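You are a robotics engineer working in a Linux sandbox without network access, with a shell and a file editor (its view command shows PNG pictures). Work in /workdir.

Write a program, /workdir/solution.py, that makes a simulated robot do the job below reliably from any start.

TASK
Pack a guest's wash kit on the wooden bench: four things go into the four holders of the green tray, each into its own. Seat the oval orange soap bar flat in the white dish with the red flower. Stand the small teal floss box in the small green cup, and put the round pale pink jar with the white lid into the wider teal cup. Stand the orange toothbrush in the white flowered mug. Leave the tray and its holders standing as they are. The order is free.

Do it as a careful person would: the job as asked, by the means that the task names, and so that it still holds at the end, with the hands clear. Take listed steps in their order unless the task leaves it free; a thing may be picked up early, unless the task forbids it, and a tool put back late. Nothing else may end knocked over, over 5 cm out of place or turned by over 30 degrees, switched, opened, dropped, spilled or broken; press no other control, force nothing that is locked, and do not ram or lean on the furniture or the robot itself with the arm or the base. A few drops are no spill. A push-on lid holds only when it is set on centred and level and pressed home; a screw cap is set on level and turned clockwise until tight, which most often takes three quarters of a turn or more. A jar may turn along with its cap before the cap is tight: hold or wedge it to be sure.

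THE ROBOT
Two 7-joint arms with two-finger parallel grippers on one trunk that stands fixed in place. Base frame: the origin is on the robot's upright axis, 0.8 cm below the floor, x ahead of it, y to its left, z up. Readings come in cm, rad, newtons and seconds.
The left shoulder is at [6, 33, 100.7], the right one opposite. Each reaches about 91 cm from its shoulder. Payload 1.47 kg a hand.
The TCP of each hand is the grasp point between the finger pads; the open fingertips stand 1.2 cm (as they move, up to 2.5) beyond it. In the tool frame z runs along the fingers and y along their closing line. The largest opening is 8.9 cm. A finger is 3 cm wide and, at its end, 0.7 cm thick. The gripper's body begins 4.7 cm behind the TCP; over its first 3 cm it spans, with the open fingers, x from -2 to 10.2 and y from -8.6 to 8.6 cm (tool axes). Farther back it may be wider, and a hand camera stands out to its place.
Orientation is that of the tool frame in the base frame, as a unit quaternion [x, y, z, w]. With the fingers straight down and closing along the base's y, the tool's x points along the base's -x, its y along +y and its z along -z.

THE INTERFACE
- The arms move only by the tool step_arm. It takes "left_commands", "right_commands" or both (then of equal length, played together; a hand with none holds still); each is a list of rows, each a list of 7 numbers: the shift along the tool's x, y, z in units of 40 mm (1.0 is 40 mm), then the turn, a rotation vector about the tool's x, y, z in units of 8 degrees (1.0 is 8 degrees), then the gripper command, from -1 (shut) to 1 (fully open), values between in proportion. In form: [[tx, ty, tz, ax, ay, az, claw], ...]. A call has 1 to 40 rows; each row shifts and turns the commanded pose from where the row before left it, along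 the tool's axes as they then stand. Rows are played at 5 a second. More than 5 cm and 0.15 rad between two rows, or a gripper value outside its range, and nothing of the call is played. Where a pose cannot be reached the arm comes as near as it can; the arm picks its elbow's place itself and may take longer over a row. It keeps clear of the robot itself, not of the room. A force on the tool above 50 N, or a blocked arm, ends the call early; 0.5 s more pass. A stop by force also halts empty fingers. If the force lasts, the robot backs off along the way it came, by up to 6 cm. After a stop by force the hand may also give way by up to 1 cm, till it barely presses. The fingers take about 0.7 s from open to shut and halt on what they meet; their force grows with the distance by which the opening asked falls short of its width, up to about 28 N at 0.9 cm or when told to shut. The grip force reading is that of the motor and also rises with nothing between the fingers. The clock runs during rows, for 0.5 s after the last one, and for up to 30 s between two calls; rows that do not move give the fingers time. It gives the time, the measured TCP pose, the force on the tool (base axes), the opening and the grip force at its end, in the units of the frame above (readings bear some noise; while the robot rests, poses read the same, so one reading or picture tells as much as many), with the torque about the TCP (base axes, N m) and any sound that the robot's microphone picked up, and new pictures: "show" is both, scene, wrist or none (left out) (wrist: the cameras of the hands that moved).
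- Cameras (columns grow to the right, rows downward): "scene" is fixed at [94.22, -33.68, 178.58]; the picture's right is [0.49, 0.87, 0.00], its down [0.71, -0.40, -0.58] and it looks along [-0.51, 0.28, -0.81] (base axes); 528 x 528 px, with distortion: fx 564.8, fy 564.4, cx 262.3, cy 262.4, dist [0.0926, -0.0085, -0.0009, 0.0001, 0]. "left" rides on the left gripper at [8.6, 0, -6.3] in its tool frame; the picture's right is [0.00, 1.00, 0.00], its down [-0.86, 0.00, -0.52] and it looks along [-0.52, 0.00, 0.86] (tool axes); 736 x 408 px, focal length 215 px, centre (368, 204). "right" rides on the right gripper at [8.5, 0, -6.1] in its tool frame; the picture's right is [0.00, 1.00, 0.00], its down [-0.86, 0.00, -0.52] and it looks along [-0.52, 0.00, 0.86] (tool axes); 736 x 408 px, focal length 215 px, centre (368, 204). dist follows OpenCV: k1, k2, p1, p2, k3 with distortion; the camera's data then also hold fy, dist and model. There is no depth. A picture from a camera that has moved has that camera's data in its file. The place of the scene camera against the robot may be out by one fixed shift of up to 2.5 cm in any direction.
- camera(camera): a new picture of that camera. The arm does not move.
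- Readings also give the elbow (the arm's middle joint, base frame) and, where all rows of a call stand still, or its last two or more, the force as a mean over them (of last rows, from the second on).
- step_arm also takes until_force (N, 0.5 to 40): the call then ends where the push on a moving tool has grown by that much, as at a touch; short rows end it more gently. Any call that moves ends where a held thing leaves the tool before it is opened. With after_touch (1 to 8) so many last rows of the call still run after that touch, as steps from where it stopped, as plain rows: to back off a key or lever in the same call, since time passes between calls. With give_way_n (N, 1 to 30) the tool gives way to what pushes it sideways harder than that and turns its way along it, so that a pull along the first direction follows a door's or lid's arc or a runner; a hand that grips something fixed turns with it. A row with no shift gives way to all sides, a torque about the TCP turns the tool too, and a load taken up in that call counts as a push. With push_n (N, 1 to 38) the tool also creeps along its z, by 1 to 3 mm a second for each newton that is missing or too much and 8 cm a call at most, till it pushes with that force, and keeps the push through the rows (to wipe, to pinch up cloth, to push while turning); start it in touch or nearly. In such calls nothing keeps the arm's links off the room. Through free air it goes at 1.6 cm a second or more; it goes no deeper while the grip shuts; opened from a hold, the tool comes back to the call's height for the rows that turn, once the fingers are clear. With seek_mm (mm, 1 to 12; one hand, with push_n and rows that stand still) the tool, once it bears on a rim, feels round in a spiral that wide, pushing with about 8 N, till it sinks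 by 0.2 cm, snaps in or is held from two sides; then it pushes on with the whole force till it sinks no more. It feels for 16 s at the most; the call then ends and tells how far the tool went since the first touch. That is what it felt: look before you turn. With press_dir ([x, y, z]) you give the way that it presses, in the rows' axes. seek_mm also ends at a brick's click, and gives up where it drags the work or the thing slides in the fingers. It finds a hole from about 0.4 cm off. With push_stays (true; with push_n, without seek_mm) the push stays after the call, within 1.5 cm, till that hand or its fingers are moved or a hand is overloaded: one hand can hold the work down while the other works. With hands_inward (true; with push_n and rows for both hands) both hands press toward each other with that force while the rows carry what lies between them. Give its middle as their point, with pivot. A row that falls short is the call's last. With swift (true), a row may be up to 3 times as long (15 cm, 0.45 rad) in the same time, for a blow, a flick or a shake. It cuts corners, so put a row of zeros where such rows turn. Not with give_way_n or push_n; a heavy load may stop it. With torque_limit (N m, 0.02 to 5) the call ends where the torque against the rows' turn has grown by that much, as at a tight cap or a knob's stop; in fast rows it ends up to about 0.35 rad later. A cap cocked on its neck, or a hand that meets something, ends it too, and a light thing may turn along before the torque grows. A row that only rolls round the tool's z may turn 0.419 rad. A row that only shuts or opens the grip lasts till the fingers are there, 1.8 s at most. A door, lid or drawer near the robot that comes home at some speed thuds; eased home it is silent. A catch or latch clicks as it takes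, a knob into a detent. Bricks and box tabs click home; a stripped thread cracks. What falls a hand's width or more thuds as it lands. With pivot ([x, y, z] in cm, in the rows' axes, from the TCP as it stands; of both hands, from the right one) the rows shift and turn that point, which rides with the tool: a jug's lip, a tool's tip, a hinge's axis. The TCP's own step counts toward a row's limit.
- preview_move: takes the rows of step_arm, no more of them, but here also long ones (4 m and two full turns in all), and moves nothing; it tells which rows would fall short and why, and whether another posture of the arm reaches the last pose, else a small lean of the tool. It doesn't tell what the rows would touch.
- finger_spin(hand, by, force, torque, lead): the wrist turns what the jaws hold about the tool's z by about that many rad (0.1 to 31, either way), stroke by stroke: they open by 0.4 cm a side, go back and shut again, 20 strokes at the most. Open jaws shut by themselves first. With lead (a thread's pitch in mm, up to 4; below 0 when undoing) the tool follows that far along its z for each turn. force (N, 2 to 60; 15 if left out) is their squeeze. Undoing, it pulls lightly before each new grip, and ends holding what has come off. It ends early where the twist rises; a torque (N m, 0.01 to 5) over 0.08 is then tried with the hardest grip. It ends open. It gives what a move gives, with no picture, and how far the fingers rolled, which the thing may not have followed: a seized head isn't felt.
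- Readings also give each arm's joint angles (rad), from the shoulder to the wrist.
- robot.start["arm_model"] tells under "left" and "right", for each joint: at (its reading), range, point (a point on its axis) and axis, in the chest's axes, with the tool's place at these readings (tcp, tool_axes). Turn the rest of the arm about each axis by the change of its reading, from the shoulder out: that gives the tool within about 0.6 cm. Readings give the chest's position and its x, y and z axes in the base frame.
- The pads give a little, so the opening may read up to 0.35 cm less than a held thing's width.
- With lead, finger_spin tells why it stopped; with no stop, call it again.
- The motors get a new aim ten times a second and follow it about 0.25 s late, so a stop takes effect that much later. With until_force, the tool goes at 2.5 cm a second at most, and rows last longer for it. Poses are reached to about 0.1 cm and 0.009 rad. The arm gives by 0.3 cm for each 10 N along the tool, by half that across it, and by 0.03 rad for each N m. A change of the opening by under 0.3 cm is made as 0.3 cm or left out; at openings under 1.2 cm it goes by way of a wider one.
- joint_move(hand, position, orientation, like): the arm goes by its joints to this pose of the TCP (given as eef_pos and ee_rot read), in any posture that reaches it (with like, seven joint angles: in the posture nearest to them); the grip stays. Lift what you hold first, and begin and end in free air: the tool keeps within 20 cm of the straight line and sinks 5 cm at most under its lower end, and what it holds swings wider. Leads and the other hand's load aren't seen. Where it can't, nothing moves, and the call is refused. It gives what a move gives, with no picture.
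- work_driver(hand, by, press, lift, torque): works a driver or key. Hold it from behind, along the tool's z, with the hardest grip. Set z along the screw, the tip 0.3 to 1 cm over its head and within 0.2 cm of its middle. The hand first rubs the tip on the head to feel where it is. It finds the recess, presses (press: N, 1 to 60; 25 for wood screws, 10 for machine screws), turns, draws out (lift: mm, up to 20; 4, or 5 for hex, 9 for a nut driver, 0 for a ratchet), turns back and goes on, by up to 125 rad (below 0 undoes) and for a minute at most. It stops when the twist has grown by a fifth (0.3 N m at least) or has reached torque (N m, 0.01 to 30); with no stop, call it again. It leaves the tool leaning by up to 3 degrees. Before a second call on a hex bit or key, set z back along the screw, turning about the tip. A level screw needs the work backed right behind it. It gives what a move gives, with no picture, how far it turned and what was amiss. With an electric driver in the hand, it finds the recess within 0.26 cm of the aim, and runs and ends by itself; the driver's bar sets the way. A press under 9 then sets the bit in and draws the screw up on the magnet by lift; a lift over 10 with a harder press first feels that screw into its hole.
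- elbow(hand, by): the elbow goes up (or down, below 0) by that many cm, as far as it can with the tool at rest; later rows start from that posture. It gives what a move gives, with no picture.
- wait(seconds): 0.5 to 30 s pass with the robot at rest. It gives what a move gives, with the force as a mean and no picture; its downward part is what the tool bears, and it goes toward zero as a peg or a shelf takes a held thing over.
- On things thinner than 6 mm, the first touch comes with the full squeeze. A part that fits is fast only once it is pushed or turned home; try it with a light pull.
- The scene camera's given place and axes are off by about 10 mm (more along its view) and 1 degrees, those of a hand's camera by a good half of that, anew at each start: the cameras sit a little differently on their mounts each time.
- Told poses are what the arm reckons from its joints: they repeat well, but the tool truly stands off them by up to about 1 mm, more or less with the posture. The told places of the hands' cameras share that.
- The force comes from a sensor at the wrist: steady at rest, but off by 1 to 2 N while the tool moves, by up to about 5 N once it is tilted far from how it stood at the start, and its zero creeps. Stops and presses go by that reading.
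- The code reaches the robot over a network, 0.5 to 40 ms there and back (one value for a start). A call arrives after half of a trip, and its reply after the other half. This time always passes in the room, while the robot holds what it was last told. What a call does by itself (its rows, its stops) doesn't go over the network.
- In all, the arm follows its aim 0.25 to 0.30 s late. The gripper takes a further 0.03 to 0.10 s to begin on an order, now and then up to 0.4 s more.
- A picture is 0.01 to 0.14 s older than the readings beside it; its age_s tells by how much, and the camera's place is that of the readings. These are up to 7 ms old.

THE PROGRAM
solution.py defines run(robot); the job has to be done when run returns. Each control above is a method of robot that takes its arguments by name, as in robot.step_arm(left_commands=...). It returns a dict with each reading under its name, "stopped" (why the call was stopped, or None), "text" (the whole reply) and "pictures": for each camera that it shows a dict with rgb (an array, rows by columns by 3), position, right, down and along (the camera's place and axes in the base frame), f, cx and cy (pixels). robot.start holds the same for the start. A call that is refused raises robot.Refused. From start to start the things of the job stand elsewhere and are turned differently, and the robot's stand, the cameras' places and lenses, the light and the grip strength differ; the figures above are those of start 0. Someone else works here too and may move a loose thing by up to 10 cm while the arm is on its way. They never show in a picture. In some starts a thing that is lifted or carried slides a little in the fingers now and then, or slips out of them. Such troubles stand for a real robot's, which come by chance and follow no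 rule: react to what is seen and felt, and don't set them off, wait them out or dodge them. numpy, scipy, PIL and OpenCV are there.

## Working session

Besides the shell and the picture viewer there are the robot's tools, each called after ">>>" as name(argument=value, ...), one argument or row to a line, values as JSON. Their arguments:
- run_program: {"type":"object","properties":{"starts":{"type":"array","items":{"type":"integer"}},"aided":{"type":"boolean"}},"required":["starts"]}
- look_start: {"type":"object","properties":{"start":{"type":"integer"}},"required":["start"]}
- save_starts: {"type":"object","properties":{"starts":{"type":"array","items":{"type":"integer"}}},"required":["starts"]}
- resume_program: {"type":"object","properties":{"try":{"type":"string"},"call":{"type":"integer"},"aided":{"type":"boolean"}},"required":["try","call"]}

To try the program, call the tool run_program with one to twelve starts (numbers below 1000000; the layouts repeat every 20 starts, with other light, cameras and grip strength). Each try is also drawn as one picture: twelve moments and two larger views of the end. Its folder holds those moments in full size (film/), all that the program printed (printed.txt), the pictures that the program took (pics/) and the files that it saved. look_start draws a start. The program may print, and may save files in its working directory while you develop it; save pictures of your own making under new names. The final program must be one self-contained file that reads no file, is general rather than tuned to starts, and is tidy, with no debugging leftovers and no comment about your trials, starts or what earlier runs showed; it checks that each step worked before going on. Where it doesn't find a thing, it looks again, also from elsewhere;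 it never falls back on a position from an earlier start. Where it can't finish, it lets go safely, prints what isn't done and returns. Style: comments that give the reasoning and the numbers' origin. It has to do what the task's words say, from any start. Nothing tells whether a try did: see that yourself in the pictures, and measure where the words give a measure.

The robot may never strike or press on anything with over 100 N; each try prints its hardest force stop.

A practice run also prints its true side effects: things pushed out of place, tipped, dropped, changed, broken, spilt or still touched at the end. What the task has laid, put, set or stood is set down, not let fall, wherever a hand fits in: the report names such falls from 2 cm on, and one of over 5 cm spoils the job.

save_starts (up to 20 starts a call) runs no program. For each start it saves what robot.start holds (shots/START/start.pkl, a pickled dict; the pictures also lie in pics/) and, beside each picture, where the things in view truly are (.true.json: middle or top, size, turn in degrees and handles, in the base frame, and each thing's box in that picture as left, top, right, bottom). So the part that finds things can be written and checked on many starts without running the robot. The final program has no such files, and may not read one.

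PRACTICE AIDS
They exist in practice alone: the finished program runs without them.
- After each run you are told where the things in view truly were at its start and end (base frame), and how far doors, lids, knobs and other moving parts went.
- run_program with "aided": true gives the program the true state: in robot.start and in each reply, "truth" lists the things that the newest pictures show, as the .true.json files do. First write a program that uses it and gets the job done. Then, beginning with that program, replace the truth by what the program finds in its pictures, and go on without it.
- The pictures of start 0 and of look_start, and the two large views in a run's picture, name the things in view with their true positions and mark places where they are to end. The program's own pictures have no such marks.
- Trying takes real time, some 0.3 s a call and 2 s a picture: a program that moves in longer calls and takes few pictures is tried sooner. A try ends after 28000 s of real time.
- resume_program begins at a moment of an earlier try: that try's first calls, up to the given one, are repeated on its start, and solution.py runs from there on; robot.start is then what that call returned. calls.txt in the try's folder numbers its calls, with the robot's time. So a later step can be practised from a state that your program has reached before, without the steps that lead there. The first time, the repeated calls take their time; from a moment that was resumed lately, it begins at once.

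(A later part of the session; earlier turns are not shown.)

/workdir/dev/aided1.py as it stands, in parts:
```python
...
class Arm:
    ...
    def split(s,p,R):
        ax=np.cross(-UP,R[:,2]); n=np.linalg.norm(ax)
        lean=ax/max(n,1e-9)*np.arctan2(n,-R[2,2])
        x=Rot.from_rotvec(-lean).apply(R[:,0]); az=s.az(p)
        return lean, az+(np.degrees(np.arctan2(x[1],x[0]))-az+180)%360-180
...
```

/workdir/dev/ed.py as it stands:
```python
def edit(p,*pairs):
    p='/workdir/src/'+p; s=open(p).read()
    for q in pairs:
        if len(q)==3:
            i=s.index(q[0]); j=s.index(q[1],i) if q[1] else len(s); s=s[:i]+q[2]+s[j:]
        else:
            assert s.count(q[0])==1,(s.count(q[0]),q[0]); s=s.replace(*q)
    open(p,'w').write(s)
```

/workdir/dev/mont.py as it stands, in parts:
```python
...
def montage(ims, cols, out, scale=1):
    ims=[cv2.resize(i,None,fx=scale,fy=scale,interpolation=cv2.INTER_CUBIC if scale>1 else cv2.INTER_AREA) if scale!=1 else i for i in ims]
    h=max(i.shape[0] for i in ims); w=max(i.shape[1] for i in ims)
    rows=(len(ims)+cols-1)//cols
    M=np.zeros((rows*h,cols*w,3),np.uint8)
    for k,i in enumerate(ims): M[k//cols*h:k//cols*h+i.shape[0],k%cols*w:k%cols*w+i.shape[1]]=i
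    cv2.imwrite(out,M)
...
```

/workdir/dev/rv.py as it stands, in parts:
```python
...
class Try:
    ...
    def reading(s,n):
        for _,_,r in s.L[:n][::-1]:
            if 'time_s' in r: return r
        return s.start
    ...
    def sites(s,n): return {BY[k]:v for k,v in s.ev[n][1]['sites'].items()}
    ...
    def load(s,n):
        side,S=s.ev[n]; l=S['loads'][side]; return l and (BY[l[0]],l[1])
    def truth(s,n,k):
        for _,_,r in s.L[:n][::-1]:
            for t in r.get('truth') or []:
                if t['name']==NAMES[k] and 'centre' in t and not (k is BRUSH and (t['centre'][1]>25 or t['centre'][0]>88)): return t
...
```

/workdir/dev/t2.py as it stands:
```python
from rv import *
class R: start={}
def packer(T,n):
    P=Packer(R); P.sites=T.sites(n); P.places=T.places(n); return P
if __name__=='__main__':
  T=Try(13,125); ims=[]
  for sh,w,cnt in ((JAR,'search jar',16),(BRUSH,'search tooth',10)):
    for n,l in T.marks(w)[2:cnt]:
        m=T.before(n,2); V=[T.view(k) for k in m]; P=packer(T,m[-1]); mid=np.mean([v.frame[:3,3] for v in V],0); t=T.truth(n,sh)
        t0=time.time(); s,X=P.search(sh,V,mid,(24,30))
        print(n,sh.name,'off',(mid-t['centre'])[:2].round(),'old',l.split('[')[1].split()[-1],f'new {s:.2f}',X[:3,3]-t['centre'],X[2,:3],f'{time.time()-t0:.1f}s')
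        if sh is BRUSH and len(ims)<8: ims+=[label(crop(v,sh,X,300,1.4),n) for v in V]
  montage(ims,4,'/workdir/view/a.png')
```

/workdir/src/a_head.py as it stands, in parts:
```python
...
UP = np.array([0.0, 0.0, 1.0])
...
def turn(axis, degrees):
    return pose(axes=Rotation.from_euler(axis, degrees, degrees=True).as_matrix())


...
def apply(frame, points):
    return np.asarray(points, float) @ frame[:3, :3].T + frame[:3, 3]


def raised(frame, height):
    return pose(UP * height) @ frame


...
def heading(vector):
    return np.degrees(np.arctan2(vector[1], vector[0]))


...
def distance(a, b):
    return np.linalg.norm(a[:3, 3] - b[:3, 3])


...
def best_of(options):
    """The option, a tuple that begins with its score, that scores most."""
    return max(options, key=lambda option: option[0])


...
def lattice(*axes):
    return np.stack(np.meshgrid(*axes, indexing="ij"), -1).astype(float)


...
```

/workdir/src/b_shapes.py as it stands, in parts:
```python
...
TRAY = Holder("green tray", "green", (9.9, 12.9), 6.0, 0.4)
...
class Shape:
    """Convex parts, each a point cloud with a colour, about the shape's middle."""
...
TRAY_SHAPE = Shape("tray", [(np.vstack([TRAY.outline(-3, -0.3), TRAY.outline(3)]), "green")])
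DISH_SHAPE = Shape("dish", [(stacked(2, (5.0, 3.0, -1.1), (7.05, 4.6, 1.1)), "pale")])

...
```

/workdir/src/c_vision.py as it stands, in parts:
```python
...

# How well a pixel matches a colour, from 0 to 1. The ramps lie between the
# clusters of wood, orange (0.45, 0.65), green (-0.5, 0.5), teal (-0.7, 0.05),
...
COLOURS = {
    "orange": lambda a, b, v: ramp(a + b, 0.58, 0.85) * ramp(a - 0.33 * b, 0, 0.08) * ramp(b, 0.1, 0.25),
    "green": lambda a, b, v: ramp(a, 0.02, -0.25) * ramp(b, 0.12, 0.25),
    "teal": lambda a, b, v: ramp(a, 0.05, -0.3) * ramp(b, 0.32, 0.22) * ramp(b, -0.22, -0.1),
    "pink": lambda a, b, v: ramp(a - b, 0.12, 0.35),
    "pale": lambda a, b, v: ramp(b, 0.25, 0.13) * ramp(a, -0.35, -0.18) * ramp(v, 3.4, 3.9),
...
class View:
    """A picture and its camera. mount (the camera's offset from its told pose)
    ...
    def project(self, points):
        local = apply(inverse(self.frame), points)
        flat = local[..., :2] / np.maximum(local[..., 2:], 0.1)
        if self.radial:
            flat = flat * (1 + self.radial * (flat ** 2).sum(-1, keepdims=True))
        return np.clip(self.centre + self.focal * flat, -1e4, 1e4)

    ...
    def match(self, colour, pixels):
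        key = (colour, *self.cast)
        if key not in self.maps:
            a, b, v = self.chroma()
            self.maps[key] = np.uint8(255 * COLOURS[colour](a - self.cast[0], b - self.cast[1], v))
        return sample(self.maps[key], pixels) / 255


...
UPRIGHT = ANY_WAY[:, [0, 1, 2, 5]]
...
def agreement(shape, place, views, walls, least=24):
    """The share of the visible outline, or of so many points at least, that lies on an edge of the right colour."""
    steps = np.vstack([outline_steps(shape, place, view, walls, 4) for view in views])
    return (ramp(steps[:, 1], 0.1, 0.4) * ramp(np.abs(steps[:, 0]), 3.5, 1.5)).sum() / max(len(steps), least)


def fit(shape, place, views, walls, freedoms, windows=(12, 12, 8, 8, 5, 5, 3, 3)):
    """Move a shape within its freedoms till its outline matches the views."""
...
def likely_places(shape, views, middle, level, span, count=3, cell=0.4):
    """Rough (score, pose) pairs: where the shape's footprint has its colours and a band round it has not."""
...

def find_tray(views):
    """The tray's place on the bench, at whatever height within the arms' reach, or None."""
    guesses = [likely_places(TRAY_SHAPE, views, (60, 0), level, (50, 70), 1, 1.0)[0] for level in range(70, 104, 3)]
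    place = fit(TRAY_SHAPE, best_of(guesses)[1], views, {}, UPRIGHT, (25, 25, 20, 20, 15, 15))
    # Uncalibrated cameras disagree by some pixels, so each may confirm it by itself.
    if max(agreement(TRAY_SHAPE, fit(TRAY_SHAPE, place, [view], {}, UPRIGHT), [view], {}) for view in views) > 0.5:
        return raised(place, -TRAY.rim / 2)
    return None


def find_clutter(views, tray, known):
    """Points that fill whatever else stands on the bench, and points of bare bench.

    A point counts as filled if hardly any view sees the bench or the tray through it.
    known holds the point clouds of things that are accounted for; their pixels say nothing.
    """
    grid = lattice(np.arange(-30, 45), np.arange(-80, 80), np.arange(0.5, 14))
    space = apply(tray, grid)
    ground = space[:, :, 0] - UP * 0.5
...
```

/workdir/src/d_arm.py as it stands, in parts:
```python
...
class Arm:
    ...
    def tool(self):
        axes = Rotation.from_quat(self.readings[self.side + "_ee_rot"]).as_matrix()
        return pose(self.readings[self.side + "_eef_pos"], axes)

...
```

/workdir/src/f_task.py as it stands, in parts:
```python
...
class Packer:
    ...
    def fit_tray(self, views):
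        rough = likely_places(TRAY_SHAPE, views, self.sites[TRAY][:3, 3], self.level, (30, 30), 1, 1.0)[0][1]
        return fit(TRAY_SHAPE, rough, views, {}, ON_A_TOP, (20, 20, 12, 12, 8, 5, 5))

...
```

>>> run_program(
  starts=[130,131,133,134,135,136],
  aided=true,
)

```text
start 130: the program ran to its end; ended at 429 s after 246 calls; force stops 0; side effects: none; picture: runs/016_start130/film.png
truly, at the start (base frame, cm): dental floss box middle [29.3, -34.6, 87.7], turned 43.0 degrees; dosing cup top [31.7, -5.5, 86.2], turned -91.0 degrees; honey soap bar middle [39.4, 44.8, 86.8], turned 16.0 degrees; flower dish top [33.0, 6.9, 86.3], turned -1.0 degrees; lip balm jar middle [32.0, 25.0, 87.2], turned -91.0 degrees; mixing cup middle [43.1, 7.7, 89.2], turned -91.0 degrees; toothbrush middle [43.5, -49.7, 86.1], turned 3.0 degrees; flowered soap dish middle [33.0, 6.9, 86.9], turned -1.0 degrees; peg tray middle [37.4, 1.8, 88.3], turned -91.0 degrees; flowered tooth mug middle [41.7, -5.8, 91.0], turned -91.0 degrees; lip balm jar lid middle [32.0, 25.0, 88.7], turned -91.0 degrees; dosing cup middle [31.7, -5.5, 88.7], turned -91.0 degrees; measuring jug middle [58.9, -3.4, 91.3], turned -81.0 degrees; battery middle [64.6, 10.7, 87.8], turned -91.0 degrees; battery middle [64.6, 7.5, 87.8], turned -91.0 degrees; battery middle [64.5, 4.3, 87.8], turned -91.0 degrees
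truly, at the end (base frame, cm): dental floss box middle [31.7, -5.4, 88.6], turned 44.0 degrees; dosing cup top [31.7, -5.4, 86.2], turned -92.0 degrees; honey soap bar middle [33.4, 7.0, 87.8], turned 85.0 degrees; flower dish top [33.0, 6.9, 86.3], turned -1.0 degrees; lip balm jar middle [43.0, 7.7, 88.1], turned -77.0 degrees; mixing cup middle [43.0, 7.7, 89.2], turned -91.0 degrees; toothbrush middle [41.7, -7.7, 95.6], turned -90.0 degrees; toothbrush middle [33.1, 50.1, 85.9], turned -91.0 degrees; dosing cup middle [31.7, -5.4, 88.7], turned -92.0 degrees; flowered tooth mug middle [41.7, -5.8, 91.0], turned -91.0 degrees; flowered soap dish middle [33.0, 6.9, 86.9], turned -1.0 degrees; lip balm jar lid middle [43.0, 7.7, 89.6], turned -77.0 degrees; comb middle [58.6, 43.3, 85.5], turned -96.0 degrees; wax spatula middle [58.6, -32.2, 85.5], turned -95.0 degrees; open tin of wood wax middle [54.7, 57.9, 86.4], turned -91.0 degrees; blush brush middle [62.4, -40.2, 86.7], turned -86.0 degrees
truly, parts that move: left bench top drawer slides from 0 (shut) to 343 (open) mm: 0 at the start, 0 to 0 on the way, 0 at the end; battery tester switch turns from -7 (shut) to 7 (open) degrees: -7 at the start, -7 to -7 on the way, -7 at the end; wax warmer dial turns from 0 (shut) to 180 (open) degrees: 0 at the start, 0 to 0 on the way, 0 at the end; brush washer button button slides from 0 (shut) to 3 (open) mm: -0 at the start, -0 to -0 on the way, -0 at the end

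start 131: the program ran to its end; ended at 739 s after 487 calls; force stops 0; side effects: bench beaker was pushed out of place; picture: runs/016_start131/film.png
truly, at the start (base frame, cm): dental floss box middle [63.4, -31.9, 87.7], turned -144.0 degrees; honey soap bar middle [61.0, 47.5, 86.8], turned 92.0 degrees; flower dish top [56.1, 12.6, 86.3], turned 1.0 degrees; lip balm jar middle [54.3, 30.6, 87.2], turned -89.0 degrees; mixing cup middle [66.1, 13.7, 89.2], turned -89.0 degrees; toothbrush middle [62.2, -24.4, 86.1], turned -15.0 degrees; rose mug top [65.3, 0.2, 86.3], turned -89.0 degrees; lip balm jar lid middle [54.3, 30.6, 88.7], turned -89.0 degrees; flowered soap dish middle [56.1, 12.6, 86.9], turned 1.0 degrees; dosing cup middle [55.3, 0.1, 88.7], turned -89.0 degrees; peg tray middle [60.7, 7.7, 88.3], turned -89.0 degrees; flowered tooth mug middle [65.3, 0.2, 91.0], turned -89.0 degrees
truly, at the end (base frame, cm): dental floss box middle [55.1, 0.2, 88.6], turned 45.0 degrees; honey soap bar middle [57.2, 13.3, 87.8], turned 94.0 degrees; flower dish top [56.5, 13.8, 86.3], turned 27.0 degrees; lip balm jar middle [66.6, 14.5, 88.1], turned -53.0 degrees; mixing cup middle [66.6, 14.5, 89.2], turned -90.0 degrees; toothbrush middle [67.3, 0.9, 95.1], turned 13.0 degrees; toothbrush middle [54.5, 55.8, 85.9], turned -89.0 degrees; dosing cup middle [55.2, 0.1, 88.7], turned -89.0 degrees; flowered soap dish middle [56.5, 13.8, 86.9], turned 27.0 degrees; flowered tooth mug middle [65.4, 0.4, 91.0], turned -90.0 degrees; comb middle [80.3, 49.9, 85.5], turned -94.0 degrees; open tin of wood wax middle [75.9, 64.4, 86.4], turned -89.0 degrees; lip balm jar lid middle [66.6, 14.5, 89.6], turned -53.0 degrees; rinsing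 beaker middle [83.3, -19.8, 90.3], turned -53.0 degrees; wax spatula middle [83.1, -25.5, 85.5], turned -93.0 degrees
truly, parts that move: left bench top drawer slides from 0 (shut) to 343 (open) mm: 0 at the start, 0 to 0 on the way, 0 at the end; battery tester switch turns from -7 (shut) to 7 (open) degrees: -7 at the start, -7 to -7 on the way, -7 at the end; right bench top drawer slides from 0 (shut) to 343 (open) mm: 0 at the start, 0 to 0 on the way, 0 at the end

start 133: the program ran to its end; ended at 149 s after 75 calls; force stops 0; side effects: dosing cup tipped; brush orange on the floor; peg tray was pushed out of place; dosing cup was pushed out of place; peg tray was to be left alone; picture: runs/016_start133/film.png
truly, at the start (base frame, cm): dental floss box middle [63.1, -14.7, 89.0], turned 77.0 degrees; dosing cup top [49.6, 0.0, 87.5], turned -83.0 degrees; honey soap bar middle [68.4, 37.3, 88.1], turned 4.0 degrees; flower dish top [49.1, 12.5, 87.6], turned 7.0 degrees; lip balm jar middle [45.5, 30.2, 88.5], turned -83.0 degrees; mixing cup middle [58.9, 14.6, 90.5], turned -83.0 degrees; toothbrush middle [49.0, -16.6, 87.4], turned -81.0 degrees; rose mug top [59.5, 1.1, 87.6], turned -83.0 degrees; lip balm jar lid middle [45.5, 30.2, 90.0], turned -83.0 degrees; flowered soap dish middle [49.1, 12.5, 88.2], turned 7.0 degrees; dosing cup middle [49.6, 0.0, 90.0], turned -83.0 degrees; peg tray middle [54.2, 8.0, 89.6], turned -83.0 degrees
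truly, at the end (base frame, cm): dental floss box middle [65.3, -35.1, 89.0], turned 121.0 degrees; dosing cup top [50.5, -33.8, 89.7], turned -60.0 degrees; honey soap bar middle [68.4, 37.3, 88.1], turned 4.0 degrees; flower dish top [43.6, -21.3, 87.6], turned 16.0 degrees; lip balm jar middle [45.5, 30.2, 88.5], turned -83.0 degrees; mixing cup middle [52.9, -17.5, 90.5], turned -74.0 degrees; rose mug top [57.4, -31.7, 87.6], turned -68.0 degrees; flowered tooth mug middle [57.4, -31.7, 92.3], turned -68.0 degrees; dosing cup middle [48.2, -34.9, 89.9], turned -60.0 degrees; peg tray middle [49.4, -25.4, 89.6], turned -74.0 degrees; flowered soap dish middle [43.6, -21.3, 88.2], turned 16.0 degrees; lip balm jar lid middle [45.5, 30.2, 90.0], turned -83.0 degrees; wax spatula middle [79.9, -22.7, 86.8], turned -87.0 degrees; measuring jug middle [76.2, 5.9, 92.6], turned -73.0 degrees; blush brush middle [84.8, -30.1, 88.0], turned -78.0 degrees; rinsing beaker middle [79.2, -8.1, 91.6], turned -83.0 degrees
truly, parts that move: left bench top drawer slides from 0 (shut) to 343 (open) mm: 0 at the start, 0 to 0 on the way, 0 at the end; battery tester switch turns from -7 (shut) to 7 (open) degrees: -7 at the start, -7 to -7 on the way, -7 at the end; ultraviolet steriliser start button slides from 0 (shut) to 3 (open) mm: -0 at the start, -0 to -0 on the way, -0 at the end; battery tester bay spring contact slides from 0 (shut) to 3 (open) mm: -0 at the start, -0 to -0 on the way, -0 at the end; right bench top drawer slides from 0 (shut) to 343 (open) mm: 0 at the start, 0 to 0 on the way, 0 at the end

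start 134: the program ran to its end; ended at 838 s after 535 calls; force stops 0; side effects: cell was pushed out of place; bench beaker was pushed out of place; cell was pushed out of place; picture: runs/016_start134/film.png
truly, at the start (base frame, cm): dental floss box middle [67.3, -27.1, 87.8], turned -65.0 degrees; dosing cup top [54.7, -1.2, 86.3], turned -88.0 degrees; honey soap bar middle [75.6, 24.0, 86.9], turned -110.0 degrees; flower dish top [55.3, 11.4, 86.4], turned 2.0 degrees; lip balm jar middle [53.1, 29.3, 87.3], turned -88.0 degrees; mixing cup middle [65.2, 12.7, 89.3], turned -88.0 degrees; toothbrush middle [71.4, -15.3, 86.2], turned 52.0 degrees; rose mug top [64.7, -0.8, 86.4], turned -88.0 degrees; lip balm jar lid middle [53.1, 29.3, 88.8], turned -88.0 degrees; flowered soap dish middle [55.3, 11.4, 87.0], turned 2.0 degrees; dosing cup middle [54.7, -1.2, 88.8], turned -88.0 degrees; peg tray middle [59.9, 6.5, 88.4], turned -88.0 degrees; flowered tooth mug middle [64.7, -0.8, 91.1], turned -88.0 degrees
truly, at the end (base frame, cm): dental floss box middle [54.5, -1.2, 88.7], turned 46.0 degrees; dosing cup top [54.6, -1.2, 86.3], turned -87.0 degrees; honey soap bar middle [55.3, 11.3, 87.9], turned -89.0 degrees; flower dish top [55.2, 11.4, 86.4], turned 2.0 degrees; lip balm jar middle [65.5, 13.1, 88.2], turned -103.0 degrees; mixing cup middle [65.5, 13.0, 89.3], turned -88.0 degrees; toothbrush middle [66.7, -0.4, 95.2], turned 10.0 degrees; toothbrush middle [52.7, 54.5, 86.0], turned -88.0 degrees; dosing cup middle [54.6, -1.2, 88.8], turned -87.0 degrees; comb middle [78.6, 49.3, 85.6], turned -93.0 degrees; flowered tooth mug middle [64.7, -0.8, 91.1], turned -88.0 degrees; open tin of wood wax middle [73.8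, 63.6, 86.5], turned -88.0 degrees; flowered soap dish middle [55.2, 11.4, 87.0], turned 2.0 degrees; lip balm jar lid middle [65.5, 13.1, 89.7], turned -103.0 degrees; rinsing beaker middle [83.2, -21.5, 90.4], turned -60.0 degrees; left bench top drawer middle [63.6, 61.7, 73.0], slid to 0.0 (shut 0.0, open 34.3)
truly, parts that move: left bench top drawer slides from 0 (shut) to 343 (open) mm: 0 at the start, 0 to 0 on the way, 0 at the end; battery tester switch turns from -7 (shut) to 7 (open) degrees: -7 at the start, -7 to -7 on the way, -7 at the end; battery tester bay spring contact slides from 0 (shut) to 3 (open) mm: -0 at the start, -0 to -0 on the way, -0 at the end

start 135: the program ran to its end; ended at 581 s after 367 calls; force stops 0; side effects: mixing cup tipped; mixing cup was pushed out of place; picture: runs/016_start135/film.png
truly, at the start (base frame, cm): dental floss box middle [67.1, -22.7, 87.5], turned 89.0 degrees; dosing cup top [55.9, -7.8, 86.0], turned -92.0 degrees; honey soap bar middle [77.4, 11.4, 86.6], turned 120.0 degrees; flower dish top [57.3, 4.6, 86.1], turned -2.0 degrees; lip balm jar middle [56.4, 22.7, 86.9], turned -92.0 degrees; mixing cup middle [67.4, 5.3, 89.0], turned -92.0 degrees; toothbrush middle [57.9, -42.0, 85.9], turned 14.0 degrees; rose mug top [65.9, -8.2, 86.1], turned -92.0 degrees; lip balm jar lid middle [56.4, 22.7, 88.4], turned -92.0 degrees; flowered soap dish middle [57.3, 4.6, 86.6], turned -2.0 degrees; dosing cup middle [55.9, -7.8, 88.5], turned -92.0 degrees; peg tray middle [61.7, -0.5, 88.1], turned -92.0 degrees; flowered tooth mug middle [65.9, -8.2, 90.7], turned -92.0 degrees
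truly, at the end (base frame, cm): dental floss box middle [55.9, -7.8, 88.4], turned -135.0 degrees; dosing cup top [55.9, -7.8, 86.0], turned -92.0 degrees; honey soap bar middle [57.4, 4.6, 87.6], turned 87.0 degrees; flower dish top [56.8, 4.6, 86.1], turned -2.0 degrees; lip balm jar middle [62.4, 3.1, 90.7], turned -10.0 degrees; mixing cup middle [65.5, 3.9, 89.4], turned -75.0 degrees; toothbrush middle [67.6, -7.4, 94.9], turned 30.0 degrees; rose mug top [65.9, -8.2, 86.1], turned -92.0 degrees; toothbrush middle [57.8, 47.8, 85.6], turned -92.0 degrees; dosing cup middle [55.9, -7.8, 88.5], turned -92.0 degrees; flowered tooth mug middle [65.9, -8.2, 90.7], turned -92.0 degrees; flowered soap dish middle [56.8, 4.6, 86.6], turned -2.0 degrees; wax spatula middle [82.6, -34.7, 85.2], turned -96.0 degrees; lip balm jar lid middle [62.2, 1.7, 90.9], turned -10.0 degrees; comb middle [83.2, 40.8, 85.3], turned -97.0 degrees; open tin of wood wax middle [79.5, 55.4, 86.2], turned -92.0 degrees
truly, parts that move: left bench top drawer slides from 0 (shut) to 343 (open) mm: 0 at the start, 0 to 0 on the way, 0 at the end; battery tester switch turns from -7 (shut) to 7 (open) degrees: -7 at the start, -7 to -7 on the way, -7 at the end; battery tester bay spring contact slides from 0 (shut) to 3 (open) mm: -0 at the start, -0 to -0 on the way, -0 at the end; left bench second drawer slides from 0 (shut) to 343 (open) mm: 0 at the start, 0 to 0 on the way, 0 at the end; ultrasonic cleaner start button slides from 0 (shut) to 3 (open) mm: -0 at the start, -0 to -0 on the way, -0 at the end; ultraviolet steriliser start button slides from 0 (shut) to 3 (open) mm: -0 at the start, -0 to -0 on the way, -0 at the end; right bench top drawer slides from 0 (shut) to 343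 (open) mm: 0 at the start, 0 to 0 on the way, 0 at the end; wax warmer dial turns from 0 (shut) to 180 (open) degrees: 0 at the start, 0 to 0 on the way, 0 at the end

start 136: the program ran to its end; ended at 370 s after 231 calls; force stops 0; side effects: none; picture: runs/016_start136/film.png
truly, at the start (base frame, cm): dental floss box middle [53.0, -14.7, 89.1], turned 126.0 degrees; dosing cup top [51.7, -5.5, 87.6], turned -89.0 degrees; honey soap bar middle [54.3, 40.6, 88.2], turned 2.0 degrees; flower dish top [52.6, 7.0, 87.7], turned 1.0 degrees; lip balm jar middle [50.8, 24.9, 88.6], turned -89.0 degrees; mixing cup middle [62.5, 8.1, 90.7], turned -89.0 degrees; toothbrush middle [60.1, -38.2, 87.5], turned 129.0 degrees; rose mug top [61.7, -5.4, 87.7], turned -89.0 degrees; dosing cup middle [51.7, -5.5, 90.2], turned -89.0 degrees; flowered tooth mug middle [61.7, -5.4, 92.4], turned -89.0 degrees; lip balm jar lid middle [50.8, 24.9, 90.1], turned -89.0 degrees; peg tray middle [57.1, 2.0, 89.7], turned -89.0 degrees; flowered soap dish middle [52.6, 7.0, 88.3], turned 1.0 degrees
truly, at the end (base frame, cm): dental floss box middle [51.8, -5.6, 90.0], turned -135.0 degrees; dosing cup top [51.7, -5.5, 87.6], turned -89.0 degrees; honey soap bar middle [52.6, 6.9, 89.2], turned -90.0 degrees; flower dish top [52.6, 7.0, 87.7], turned 1.0 degrees; mixing cup middle [62.6, 8.1, 90.7], turned -89.0 degrees; toothbrush middle [62.1, -8.0, 97.2], turned -58.0 degrees; rose mug top [61.7, -5.4, 87.7], turned -89.0 degrees; toothbrush middle [51.1, 50.1, 87.3], turned -89.0 degrees; dosing cup middle [51.7, -5.5, 90.2], turned -89.0 degrees; flowered tooth mug middle [61.7, -5.4, 92.4], turned -89.0 degrees; flowered soap dish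 middle [52.6, 7.0, 88.3], turned 1.0 degrees; comb middle [76.8, 44.3, 86.9], turned -94.0 degrees; open tin of wood wax middle [72.4, 58.7, 87.8], turned -89.0 degrees; lip balm jar lid middle [62.6, 8.2, 91.0], turned -145.0 degrees; wax spatula middle [79.6, -31.2, 86.9], turned -93.0 degrees; left bench top drawer middle [62.2, 57.1, 74.3], slid to 0.0 (shut 0.0, open 34.3)
truly, parts that move: left bench top drawer slides from 0 (shut) to 343 (open) mm: 0 at the start, 0 to 0 on the way, 0 at the end; battery tester bay spring contact slides from 0 (shut) to 3 (open) mm: -0 at the start, -0 to -0 on the way, -0 at the end; battery tester switch turns from -7 (shut) to 7 (open) degrees: -7 at the start, -7 to -7 on the way, -7 at the end
```

```bash
cd /workdir/dev && cut -c1-170 ../runs/016_start133/out.txt | head -30; python sm.py 16 22 2>&1 | cut -c1-135
```

```text
[30 63s] holders tray [4.8 4.5] cup [-0.  -0.1]
The survey: not all holders can be made out.
The survey: too little of the bench is in view to calibrate a camera.
[75 149s] holders tray [-0.1 -0. ] cup [-0.2 -0.2] dish [-0.2  0.1] mug [-0.2 -0.1]
The survey: not all holders can be made out.
NOT done: the jar was not seen seated in the teal cup.
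NOT done: the soap bar was not seen seated in the flowered dish.
NOT done: the floss box was not seen seated in the green cup.
NOT done: the toothbrush was not seen seated in the flowered mug.
[75 149s] end
== 130 OK 246 calls
   [73 135s] stop: stopped in row 16 (left hand): the held thing left the tool; the commanded pose is now the
   The soap bar: it slipped from the fingers.
   [89 160s] SLID soap bar [-0.17  0.01  0.02] tilt 180 vs 0 w 6.32
   [122 223s] DROP floss box [ -5.53 -20.86  10.43] -> [ -1.76 -22.48   0.84] tilt 90
   The floss box: it slipped from the fingers.
   [150 269s] lowered True bench [ 37.41 -64.19] (-60,60,31) short 0.05
   [170 301s] SLID floss box [ 0.07 -0.04  0.61] tilt 1 vs 0 w 1.79
   [195 346s] DROP toothbrush [  7.24 -24.16  18.48] -> [ 15.13 -26.18   0.74] tilt 0
   The toothbrush: it slipped from the fingers.
== 131 OK 487 calls
   [47 95s] DROP jar [ 5.3  11.45 14.49] -> [ 5.   17.56  1.92] tilt 0
   The jar: it slipped from the fingers.
   [101 172s] DROP soap bar [-4.61  5.09 10.57] -> [-5.18  2.68  2.52] tilt 0
   The soap bar: it slipped from the fingers.
   The soap bar: the fingers did not close on it as planned.
   [149 250s] SLID soap bar [ 0.54  0.18 -0.39] tilt 7 vs 0 w 3.96
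   [152 255s] load belief 0.65 [66.13 33.96 87.98] err [-0.57  0.16 -0.42] dyaw 5 tilt 7 fit 0.78 [66.64 33.96 88.21] err [-0.06  0.16 
   [154 256s] SLID soap bar [ 0.06  0.14 -0.19] tilt 6 vs 0 w 3.96
   [159 264s] lowered True bench [65.95 33.62] (-1,3,53) short -0.02
   [204 334s] DROP floss box [ -5.62 -20.88   8.45] -> [ -6.85 -19.8    0.92] tilt 90
   The floss box: it slipped from the fingers.
   [233 379s] lowered True bench [ 54.26 -38.4 ] (6,-0,43) short 0.04
   [308 506s] DROP toothbrush [  6.56 -12.52  29.  ] -> [ 18.91 -15.31   0.62] tilt 179
   The toothbrush: it slipped from the fingers.
   [350 574s] lowered True bench [ 58.53 -32.27] (-1,60,28) short 0.35
   [363 589s] preview: right hand would fall short: row 3, 4, 5, 6, 7, 8, 9, 10, 11, 12, 13, 14, 15, 16, 17 (row 3: joint 1
   [387 615s] lowered True bench [ 64.56 -33.25] (0,15,46) short -0.00
   [400 628s] preview: right hand would fall short: row 2, 3, 4, 5, 6, 7, 8, 9, 10, 11, 12, 13, 14, 15, 16, 17 (row 2: join
   [422 654s] lowered True bench [ 55.52 -30.36] (-3,15,37) short 0.03
   [435 667s] preview: right hand would fall short: row 4, 5, 6, 7, 8, 9, 10, 11, 12, 13, 14, 15, 16, 17, 18, 19, 20, 21, 2
   [454 688s] load belief 0.54 [ 68.05   1.1  107.24] err [ 0.05  0.   -0.26] dyaw 0 tilt 106 fit 0.67 [ 67.78   1.03 107.39] err [-0.2
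== 133 jar d [-7.4 47.7] z 1.9 tilt 0; soap bar d [24.8 58.6] z 1.5 tilt 0; floss box d [17.1 -0.2] z 2.4 tilt 0; toothbrush d [-16.3  
   The survey: not all holders can be made out.
   The survey: too little of the bench is in view to calibrate a camera.
   The survey: not all holders can be made out.
== 134 OK 535 calls
   [46 94s] DROP jar [ 5.31 20.87  7.56] -> [ 4.48 21.5   1.88] tilt 0
   The jar: it slipped from the fingers.
   The soap bar: it is no longer where it was seen.
   [109 178s] DROP soap bar [ 8.11  7.86 12.75] -> [23.94  1.26  1.48] tilt 0
   The soap bar: it slipped from the fingers.
   The soap bar: the fingers met something on their way down.
   [239 372s] DROP floss box [ -5.66 -15.2   14.35] -> [ -5.32 -18.36   2.38] tilt 0
   The floss box: it slipped from the fingers.
   [295 451s] DROP toothbrush [  6.14 -17.94  26.51] -> [ 16.39 -18.57   0.58] tilt 179
   The toothbrush: it slipped from the fingers.
   [365 575s] lowered True bench [ 59.7  -31.38] (-2,30,35) short 0.06
   The soap bar: the fingers met something on their way down.
   [465 728s] SLID soap bar [0.43 0.02 0.4 ] tilt 1 vs 0 w 4.11
   [468 732s] load belief 0.38 [66.08 33.61 88.82] err [-0.72  0.01  0.12] dyaw 15 tilt 3 fit 0.56 [66.78 33.61 88.34] err [-0.02  0.01
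   [475 744s] lowered True bench [63.47 33.78] (-0,49,34) short -0.32
== 135 jar d [-3.1 -0.8] z 5.6 tilt 85 367 calls
   [47 95s] DROP jar [ 4.87  5.89 14.47] -> [5.32 6.13 7.31] tilt 60
   The jar: it slipped from the fingers.
   The jar: it is nowhere to be seen.
   [180 297s] DROP floss box [ -1.29 -21.27   8.47] -> [  1.38 -21.13   2.41] tilt 0
   The floss box: it slipped from the fingers.
   [228 364s] DROP toothbrush [  6.17 -20.94  15.86] -> [  7.97 -20.69   0.51] tilt 90
   The toothbrush: it slipped from the fingers.
   The toothbrush: it is no longer where it was seen.
   The jar: it is nowhere to be seen.
== 136 toothbrush d [ 0.4 -2.6] z 10.5 tilt 97 231 calls
   [47 96s] DROP jar [ 5.26 20.55 13.17] -> [ 5.23 19.67  1.89] tilt 0
   The jar: it slipped from the fingers.
   [93 165s] DROP soap bar [-4.54 18.68 10.52] -> [ 4.9  17.78  1.49] tilt 180
   The soap bar: it slipped from the fingers.
   [112 190s] SLID soap bar [-0.07  0.04 -0.01] tilt 180 vs 0 w 3.86
   [151 252s] DROP floss box [ -5.65 -20.91   8.47] -> [ -5.2  -21.17   2.39] tilt 0
   The floss box: it slipped from the fingers.
   [203 326s] DROP toothbrush [ 3.73 -5.35 27.17] -> [  4.77 -10.02  10.49] tilt 97
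   The toothbrush: it slipped from the fingers.
```

View /workdir/runs/016_start133/film.png

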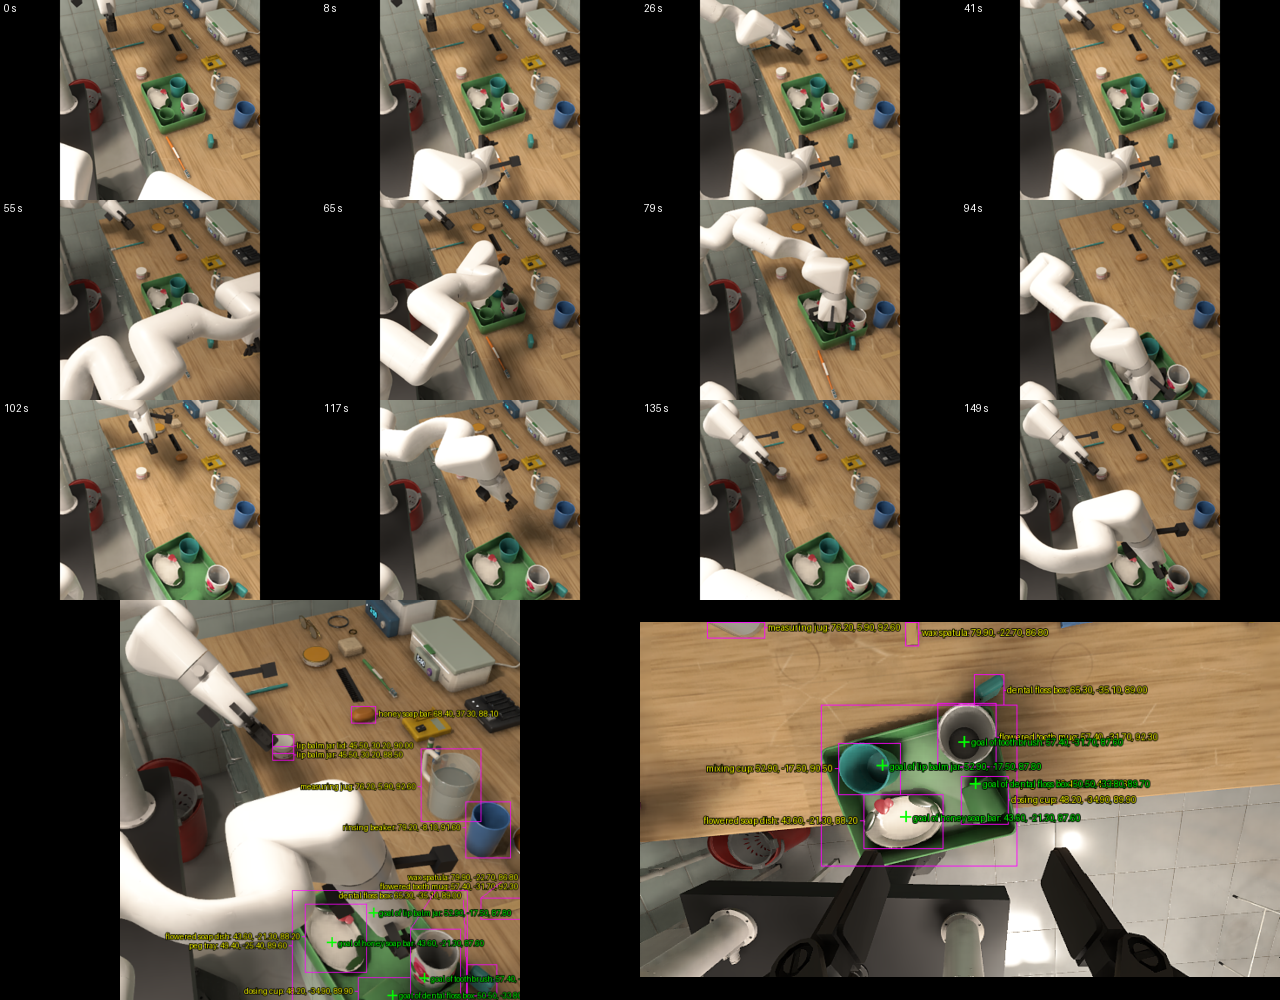

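```bash
cd /workdir/dev && cat > t3.py <<'E'
from t2 import *
T=Try(16,133); ims=[]
sc=[n for n,l in enumerate(T.L,1) if 'scene' in (l[2].get('pictures') or {})]; print(sc)
def raw(n):
    side,p=list(T.L[n-1][2]['pictures'].items())[0]; p=dict(p); p['rgb']=cv2.imread(T.files[n])[...,::-1]; r=T.reading(n)
    return View(p) if side=='scene' else View(p,*T.ev[n][1]['mounts'][side],tool(r,side),r[side+'_gripper_width'])
def full(v,X,c=None):
    im=v.rgb[...,::-1].copy() if c is None else cv2.cvtColor(np.uint8(255*v.match(c,lattice(np.arange(v.rgb.shape[1]),np.arange(v.rgb.shape[0])).transpose(1,0,2))),cv2.COLOR_GRAY2BGR)
    if X is not None: cv2.polylines(im,[cv2.convexHull(np.int32(v.project(apply(raised(X,3),TRAY_SHAPE.points))))],True,(255,0,255),2)
    return cv2.resize(im,(400,240))
if __name__=='__main__':
  for n in sc[:2]:
    V=[raw(n+k) for k in range(3)]; X=find_tray(V); print(X if X is None else X[:3,3],T.truth(n+2,TRAY)['centre'],[T.sites(m)[TRAY][:3,3] for m in T.ev if m>n+2][:1])
    ims+=[full(v,X) for v in V]+[full(v,X,'green') for v in V]
  m=[k for k in T.ev if k<=30]; print(T.ev[m[-1]][1]['mounts'],T.sites(32)[TRAY][:3,3]); ims+=[full(raw(k),T.sites(32)[TRAY],c) for k,c in ((m[7],None),(m[-1],None),(m[-1],'green'))]
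  montage(ims,3,'/workdir/view/a.png')
E
python t3.py
```

```text
[1, 31, 47]
[58.98 12.5  78.29] [54.2, 8.0, 89.6] [array([58.98, 12.5 , 78.29])]
[ 52.84 -45.25  74.01] [54.2, 8.0, 89.6] [array([ 52.84, -45.25,  74.01])]
{'left': (array([-0.57,  0.21,  0.41, -0.  , -0.01, -0.  ]), array([0.06, 0.1 ])), 'right': (array([0., 0., 0., 0., 0., 0.]), array([0., 0.]))} [58.98 12.5  86.6 ]
```

View /workdir/view/a.png

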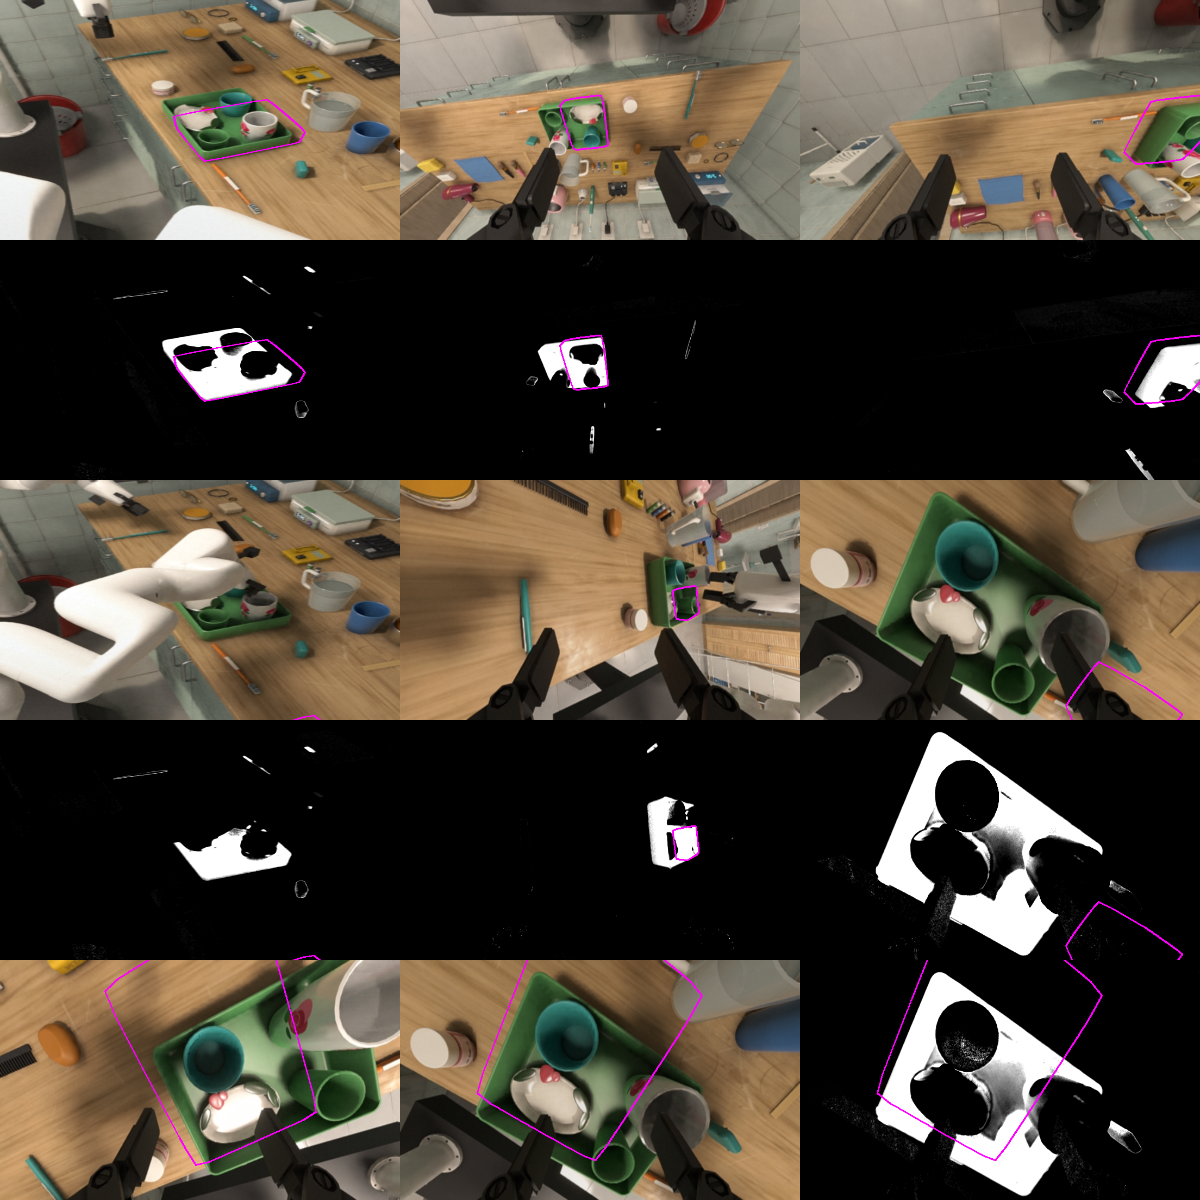

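>>> save_starts(
  starts=[1000,1001,1002,1003,1004,1005,1006,1007,1008,1009,1010,1011,1012,1013,1014,1015,1016,1017,1018,1019],
)

```text
shots/1000: start.pkl, pics/000_scene.true.json, pics/000_right.true.json, pics/000_left.true.json
shots/1001: start.pkl, pics/000_scene.true.json, pics/000_right.true.json, pics/000_left.true.json
shots/1002: start.pkl, pics/000_scene.true.json, pics/000_right.true.json, pics/000_left.true.json
shots/1003: start.pkl, pics/000_scene.true.json, pics/000_right.true.json, pics/000_left.true.json
shots/1004: start.pkl, pics/000_scene.true.json, pics/000_right.true.json, pics/000_left.true.json
shots/1005: start.pkl, pics/000_scene.true.json, pics/000_right.true.json, pics/000_left.true.json
shots/1006: start.pkl, pics/000_scene.true.json, pics/000_right.true.json, pics/000_left.true.json
shots/1007: start.pkl, pics/000_scene.true.json, pics/000_right.true.json, pics/000_left.true.json
shots/1008: start.pkl, pics/000_scene.true.json, pics/000_right.true.json, pics/000_left.true.json
shots/1009: start.pkl, pics/000_scene.true.json, pics/000_right.true.json, pics/000_left.true.json
shots/1010: start.pkl, pics/000_scene.true.json, pics/000_right.true.json, pics/000_left.true.json
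shots/1011: start.pkl, pics/000_scene.true.json, pics/000_right.true.json, pics/000_left.true.json
shots/1012: start.pkl, pics/000_scene.true.json, pics/000_right.true.json, pics/000_left.true.json
shots/1013: start.pkl, pics/000_scene.true.json, pics/000_right.true.json, pics/000_left.true.json
shots/1014: start.pkl, pics/000_scene.true.json, pics/000_right.true.json, pics/000_left.true.json
shots/1015: start.pkl, pics/000_scene.true.json, pics/000_right.true.json, pics/000_left.true.json
shots/1016: start.pkl, pics/000_scene.true.json, pics/000_right.true.json, pics/000_left.true.json
shots/1017: start.pkl, pics/000_scene.true.json, pics/000_right.true.json, pics/000_left.true.json
shots/1018: start.pkl, pics/000_scene.true.json, pics/000_right.true.json, pics/000_left.true.json
shots/1019: start.pkl, pics/000_scene.true.json, pics/000_right.true.json, pics/000_left.true.json
```

```bash
cd /workdir/dev && cat > t4.py <<'E'
from rv import *
def starts():
    for d in sorted(glob.glob('/workdir/shots/*')):
        s=pickle.load(open(d+'/start.pkl','rb')); t=[x for f in glob.glob(d+'/pics/*.true.json') for x in (lambda j:j if isinstance(j,list) else j.get('things',[]))(json.load(open(f))) if x['name'] in('peg tray',) ]
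        yield d.split('/')[-1],s,t[0] if t else None
    for d in sorted(glob.glob('/workdir/runs/*/log.pkl')):
        run,st=d.split('/')[-2].split('_start')
        if int(run) not in (9,12,13,15,16): continue
        s,L=pickle.load(open(d,'rb'))[:2]; d=d[:-8]; s['pictures']={c:dict(json.load(open(f'{d}/pics/000_{c}.json')),rgb=cv2.imread(f'{d}/pics/000_{c}.png')[...,::-1]) for c in ('scene','left','right')}
        yield f'{run}/{st}',s,[t for l in L for t in l[2].get('truth') or [] if t['name']=='peg tray'][0]
def sviews(s): return [View(s['pictures']['scene'])]+[View(s['pictures'][c],tool=tool(s,c),opening=8.9) for c in ('left','right')]
if __name__=='__main__':
  E=[]; t0=time.time()
  for tag,s,t in starts():
    X=find_tray(sviews(s))
    if X is None: print(tag,'None'); continue
    if t is None:
        if not 84<X[2,3]<88.5 or abs(heading(X[:3,0]))>12: print(tag,'no truth',X[:3,3],heading(X[:3,0]))
        continue
    e=[*(X[:3,3]+UP*3-t['centre']),(heading(X[:3,0])-t['yaw'])%180-90]; E.append(e)
    if np.abs(e[:3]).max()>2.5 or abs(e[3])>5: print(tag,np.array(e))
  print(len(E),np.std(E,0),np.abs(E).max(0),time.time()-t0)
E
python t4.py
```

```text
013/123 [  4.58   3.58  -5.3  -88.06]
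013/125 [  4.34  -4.58  -4.27 -87.48]
016/133 [  4.69   4.43  -7.95 -89.29]
67 [ 1.14  1.06  1.56 18.27] [ 4.69  4.58  7.95 89.29] 18.9530508518219
```

```bash
cd /workdir/dev && python - <<'E'
from ed import edit
edit('b_shapes.py',('''DISH_SHAPE = ''','''TRAY_BLOT = Shape("tray with all that is in it", [(TRAY_SHAPE.points, "within green")])
DISH_SHAPE = '''))
edit('c_vision.py',
('''# How well a pixel matches''','''def filled_in(match):
    """The convex hulls of the patches that match a colour."""
    patches = cv2.medianBlur(np.uint8(match > 0.5), 5)
    for outline in cv2.findContours(patches, cv2.RETR_EXTERNAL, cv2.CHAIN_APPROX_SIMPLE)[0]:
        cv2.fillConvexPoly(patches, cv2.convexHull(outline), 1)
    return patches


# How well a pixel matches'''),
('''    "teal": lambda''','''    "within green": lambda a, b, v: filled_in(COLOURS["green"](a, b, v)),
    "teal": lambda'''),
('def find_tray(','def find_clutter','''def fit_tray(views, rough, freedoms):
    """A score and the tray's pose near a rough one, which may be a quarter turn out as the tray is nearly square."""
    fits = [fit(TRAY_BLOT, rough @ turn("z", yaw), views, {}, freedoms, (25, 25, 20, 20, 15, 15)) for yaw in (0, 90)]
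    fits = [place @ turn("z", 180 * (place[0, 0] < 0)) for place in fits]       # x points away from the robot
    # Uncalibrated cameras disagree by up to 3 cm, so each may shift it that far to confirm it.
    # The score is the second best camera's, since it takes two to tell a distance.
    scores = []
    for place in fits:
        shifted = [fit(TRAY_BLOT, place, [view], {}, UPRIGHT) for view in views]
        scores.append(sorted(agreement(TRAY_SHAPE, each, [view], {}) * (distance(each, place) < 3)
                             for each, view in zip(shifted, views))[-2:][0])
    return best_of(zip(scores, fits))


def find_tray(views):
    """The tray's place on the bench, at whatever height within the arms' reach, or None."""
    guesses = [likely_places(TRAY_BLOT, views, (60, 0), level, (50, 70), 1, 1.0)[0] for level in range(70, 104, 3)]
    score, place = fit_tray(views, best_of(guesses)[1], UPRIGHT)
    return raised(place, -TRAY.rim / 2) if score > 0.65 else None


'''))
E
cat > t5.py <<'E'
from t4 import *
E=[];S=[]
for tag,s,t in starts():
    V=sviews(s); g=best_of([likely_places(TRAY_BLOT, V, (60, 0), level, (50, 70), 1, 1.0)[0] for level in range(70, 104, 3)])[1]
    o=[]
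    for yaw in (0,90):
        X=fit(TRAY_BLOT, g @ turn("z", yaw), V, {}, UPRIGHT, (25, 25, 20, 20, 15, 15)); sh=[fit(TRAY_BLOT, X, [v], {}, UPRIGHT) for v in V]
        o.append((np.array([agreement(TRAY_SHAPE,Y,[v],{}) for Y,v in zip(sh,V)]),np.array([distance(X,Y) for Y in sh]),X))
    k=int(abs(o[0][2][0,0])<.7); sc=[np.sort(a*(d<3))[-2] for a,d,_ in o]; S.append((sc[k],sc[1-k]))
    if sc[k]<.85 or sc[1-k]>.5 or k: print(tag,k,o[k][:2],o[1-k][:2])
    if t: E.append(o[k][2][:3,3]-t['centre'])
print(np.min(S,0),np.max(S,0),np.std(E,0),np.abs(E).max(0))
E
python t5.py
```

```text
1005 0 (array([1.  , 0.9 , 0.82]), array([3.41, 0.86, 0.93])) (array([0.46, 0.54, 0.22]), array([1.  , 2.27, 1.79]))
1006 0 (array([0.94, 0.87, 0.88]), array([3.38, 1.28, 0.79])) (array([0.46, 0.51, 0.54]), array([0.55, 2.39, 0.64]))
1009 0 (array([1.  , 0.9 , 0.88]), array([1.46, 0.7 , 2.33])) (array([0.42, 0.51, 0.55]), array([0.69, 0.53, 0.63]))
1013 0 (array([0.97, 0.89, 0.84]), array([2.73, 1.39, 0.56])) (array([0.41, 0.51, 0.56]), array([0.29, 1.37, 0.74]))
1015 0 (array([0.9 , 0.92, 0.88]), array([1.78, 0.99, 0.72])) (array([0.42, 0.53, 0.55]), array([0.7 , 2.1 , 0.38]))
1018 0 (array([0.89, 0.92, 0.9 ]), array([2.37, 0.61, 1.34])) (array([0.28, 0.52, 0.58]), array([1.87, 1.04, 0.81]))
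14 0 (array([0.94, 0.84, 0.45]), array([1.33, 2.37, 1.23])) (array([0.43, 0.67, 0.46]), array([0.67, 5.27, 2.55]))
009/100 0 (array([0.85, 0.88, 0.83]), array([0.72, 1.38, 0.46])) (array([0.44, 0.47, 0.18]), array([0.16, 2.49, 0.85]))
012/100 0 (array([0.85, 0.88, 0.83]), array([0.72, 1.38, 0.46])) (array([0.44, 0.47, 0.18]), array([0.16, 2.49, 0.85]))
012/114 0 (array([0.81, 0.9 , 0.84]), array([3.26, 0.67, 1.48])) (array([0.34, 0.43, 0.53]), array([1.08, 0.86, 0.44]))
013/125 0 (array([1.  , 0.89, 0.62]), array([3.87, 2.66, 2.73])) (array([0.13, 0.25, 0.39]), array([0.96, 1.88, 2.86]))
015/128 0 (array([0.9 , 0.9 , 0.89]), array([0.89, 0.8 , 0.93])) (array([0.41, 0.5 , 0.52]), array([0.47, 0.41, 0.47]))
016/133 0 (array([0.94, 0.84, 0.78]), array([2.95, 0.69, 0.91])) (array([0.43, 0.66, 0.48]), array([2.21, 4.79, 0.93]))
016/134 0 (array([0.9 , 0.84, 0.84]), array([1.43, 2.15, 1.4 ])) (array([0.25, 0.44, 0.55]), array([1.02, 3.79, 1.63]))
[0.62 0.  ] [0.93 0.53] [0.62 0.64 0.95] [2.03 1.6  2.53]
```

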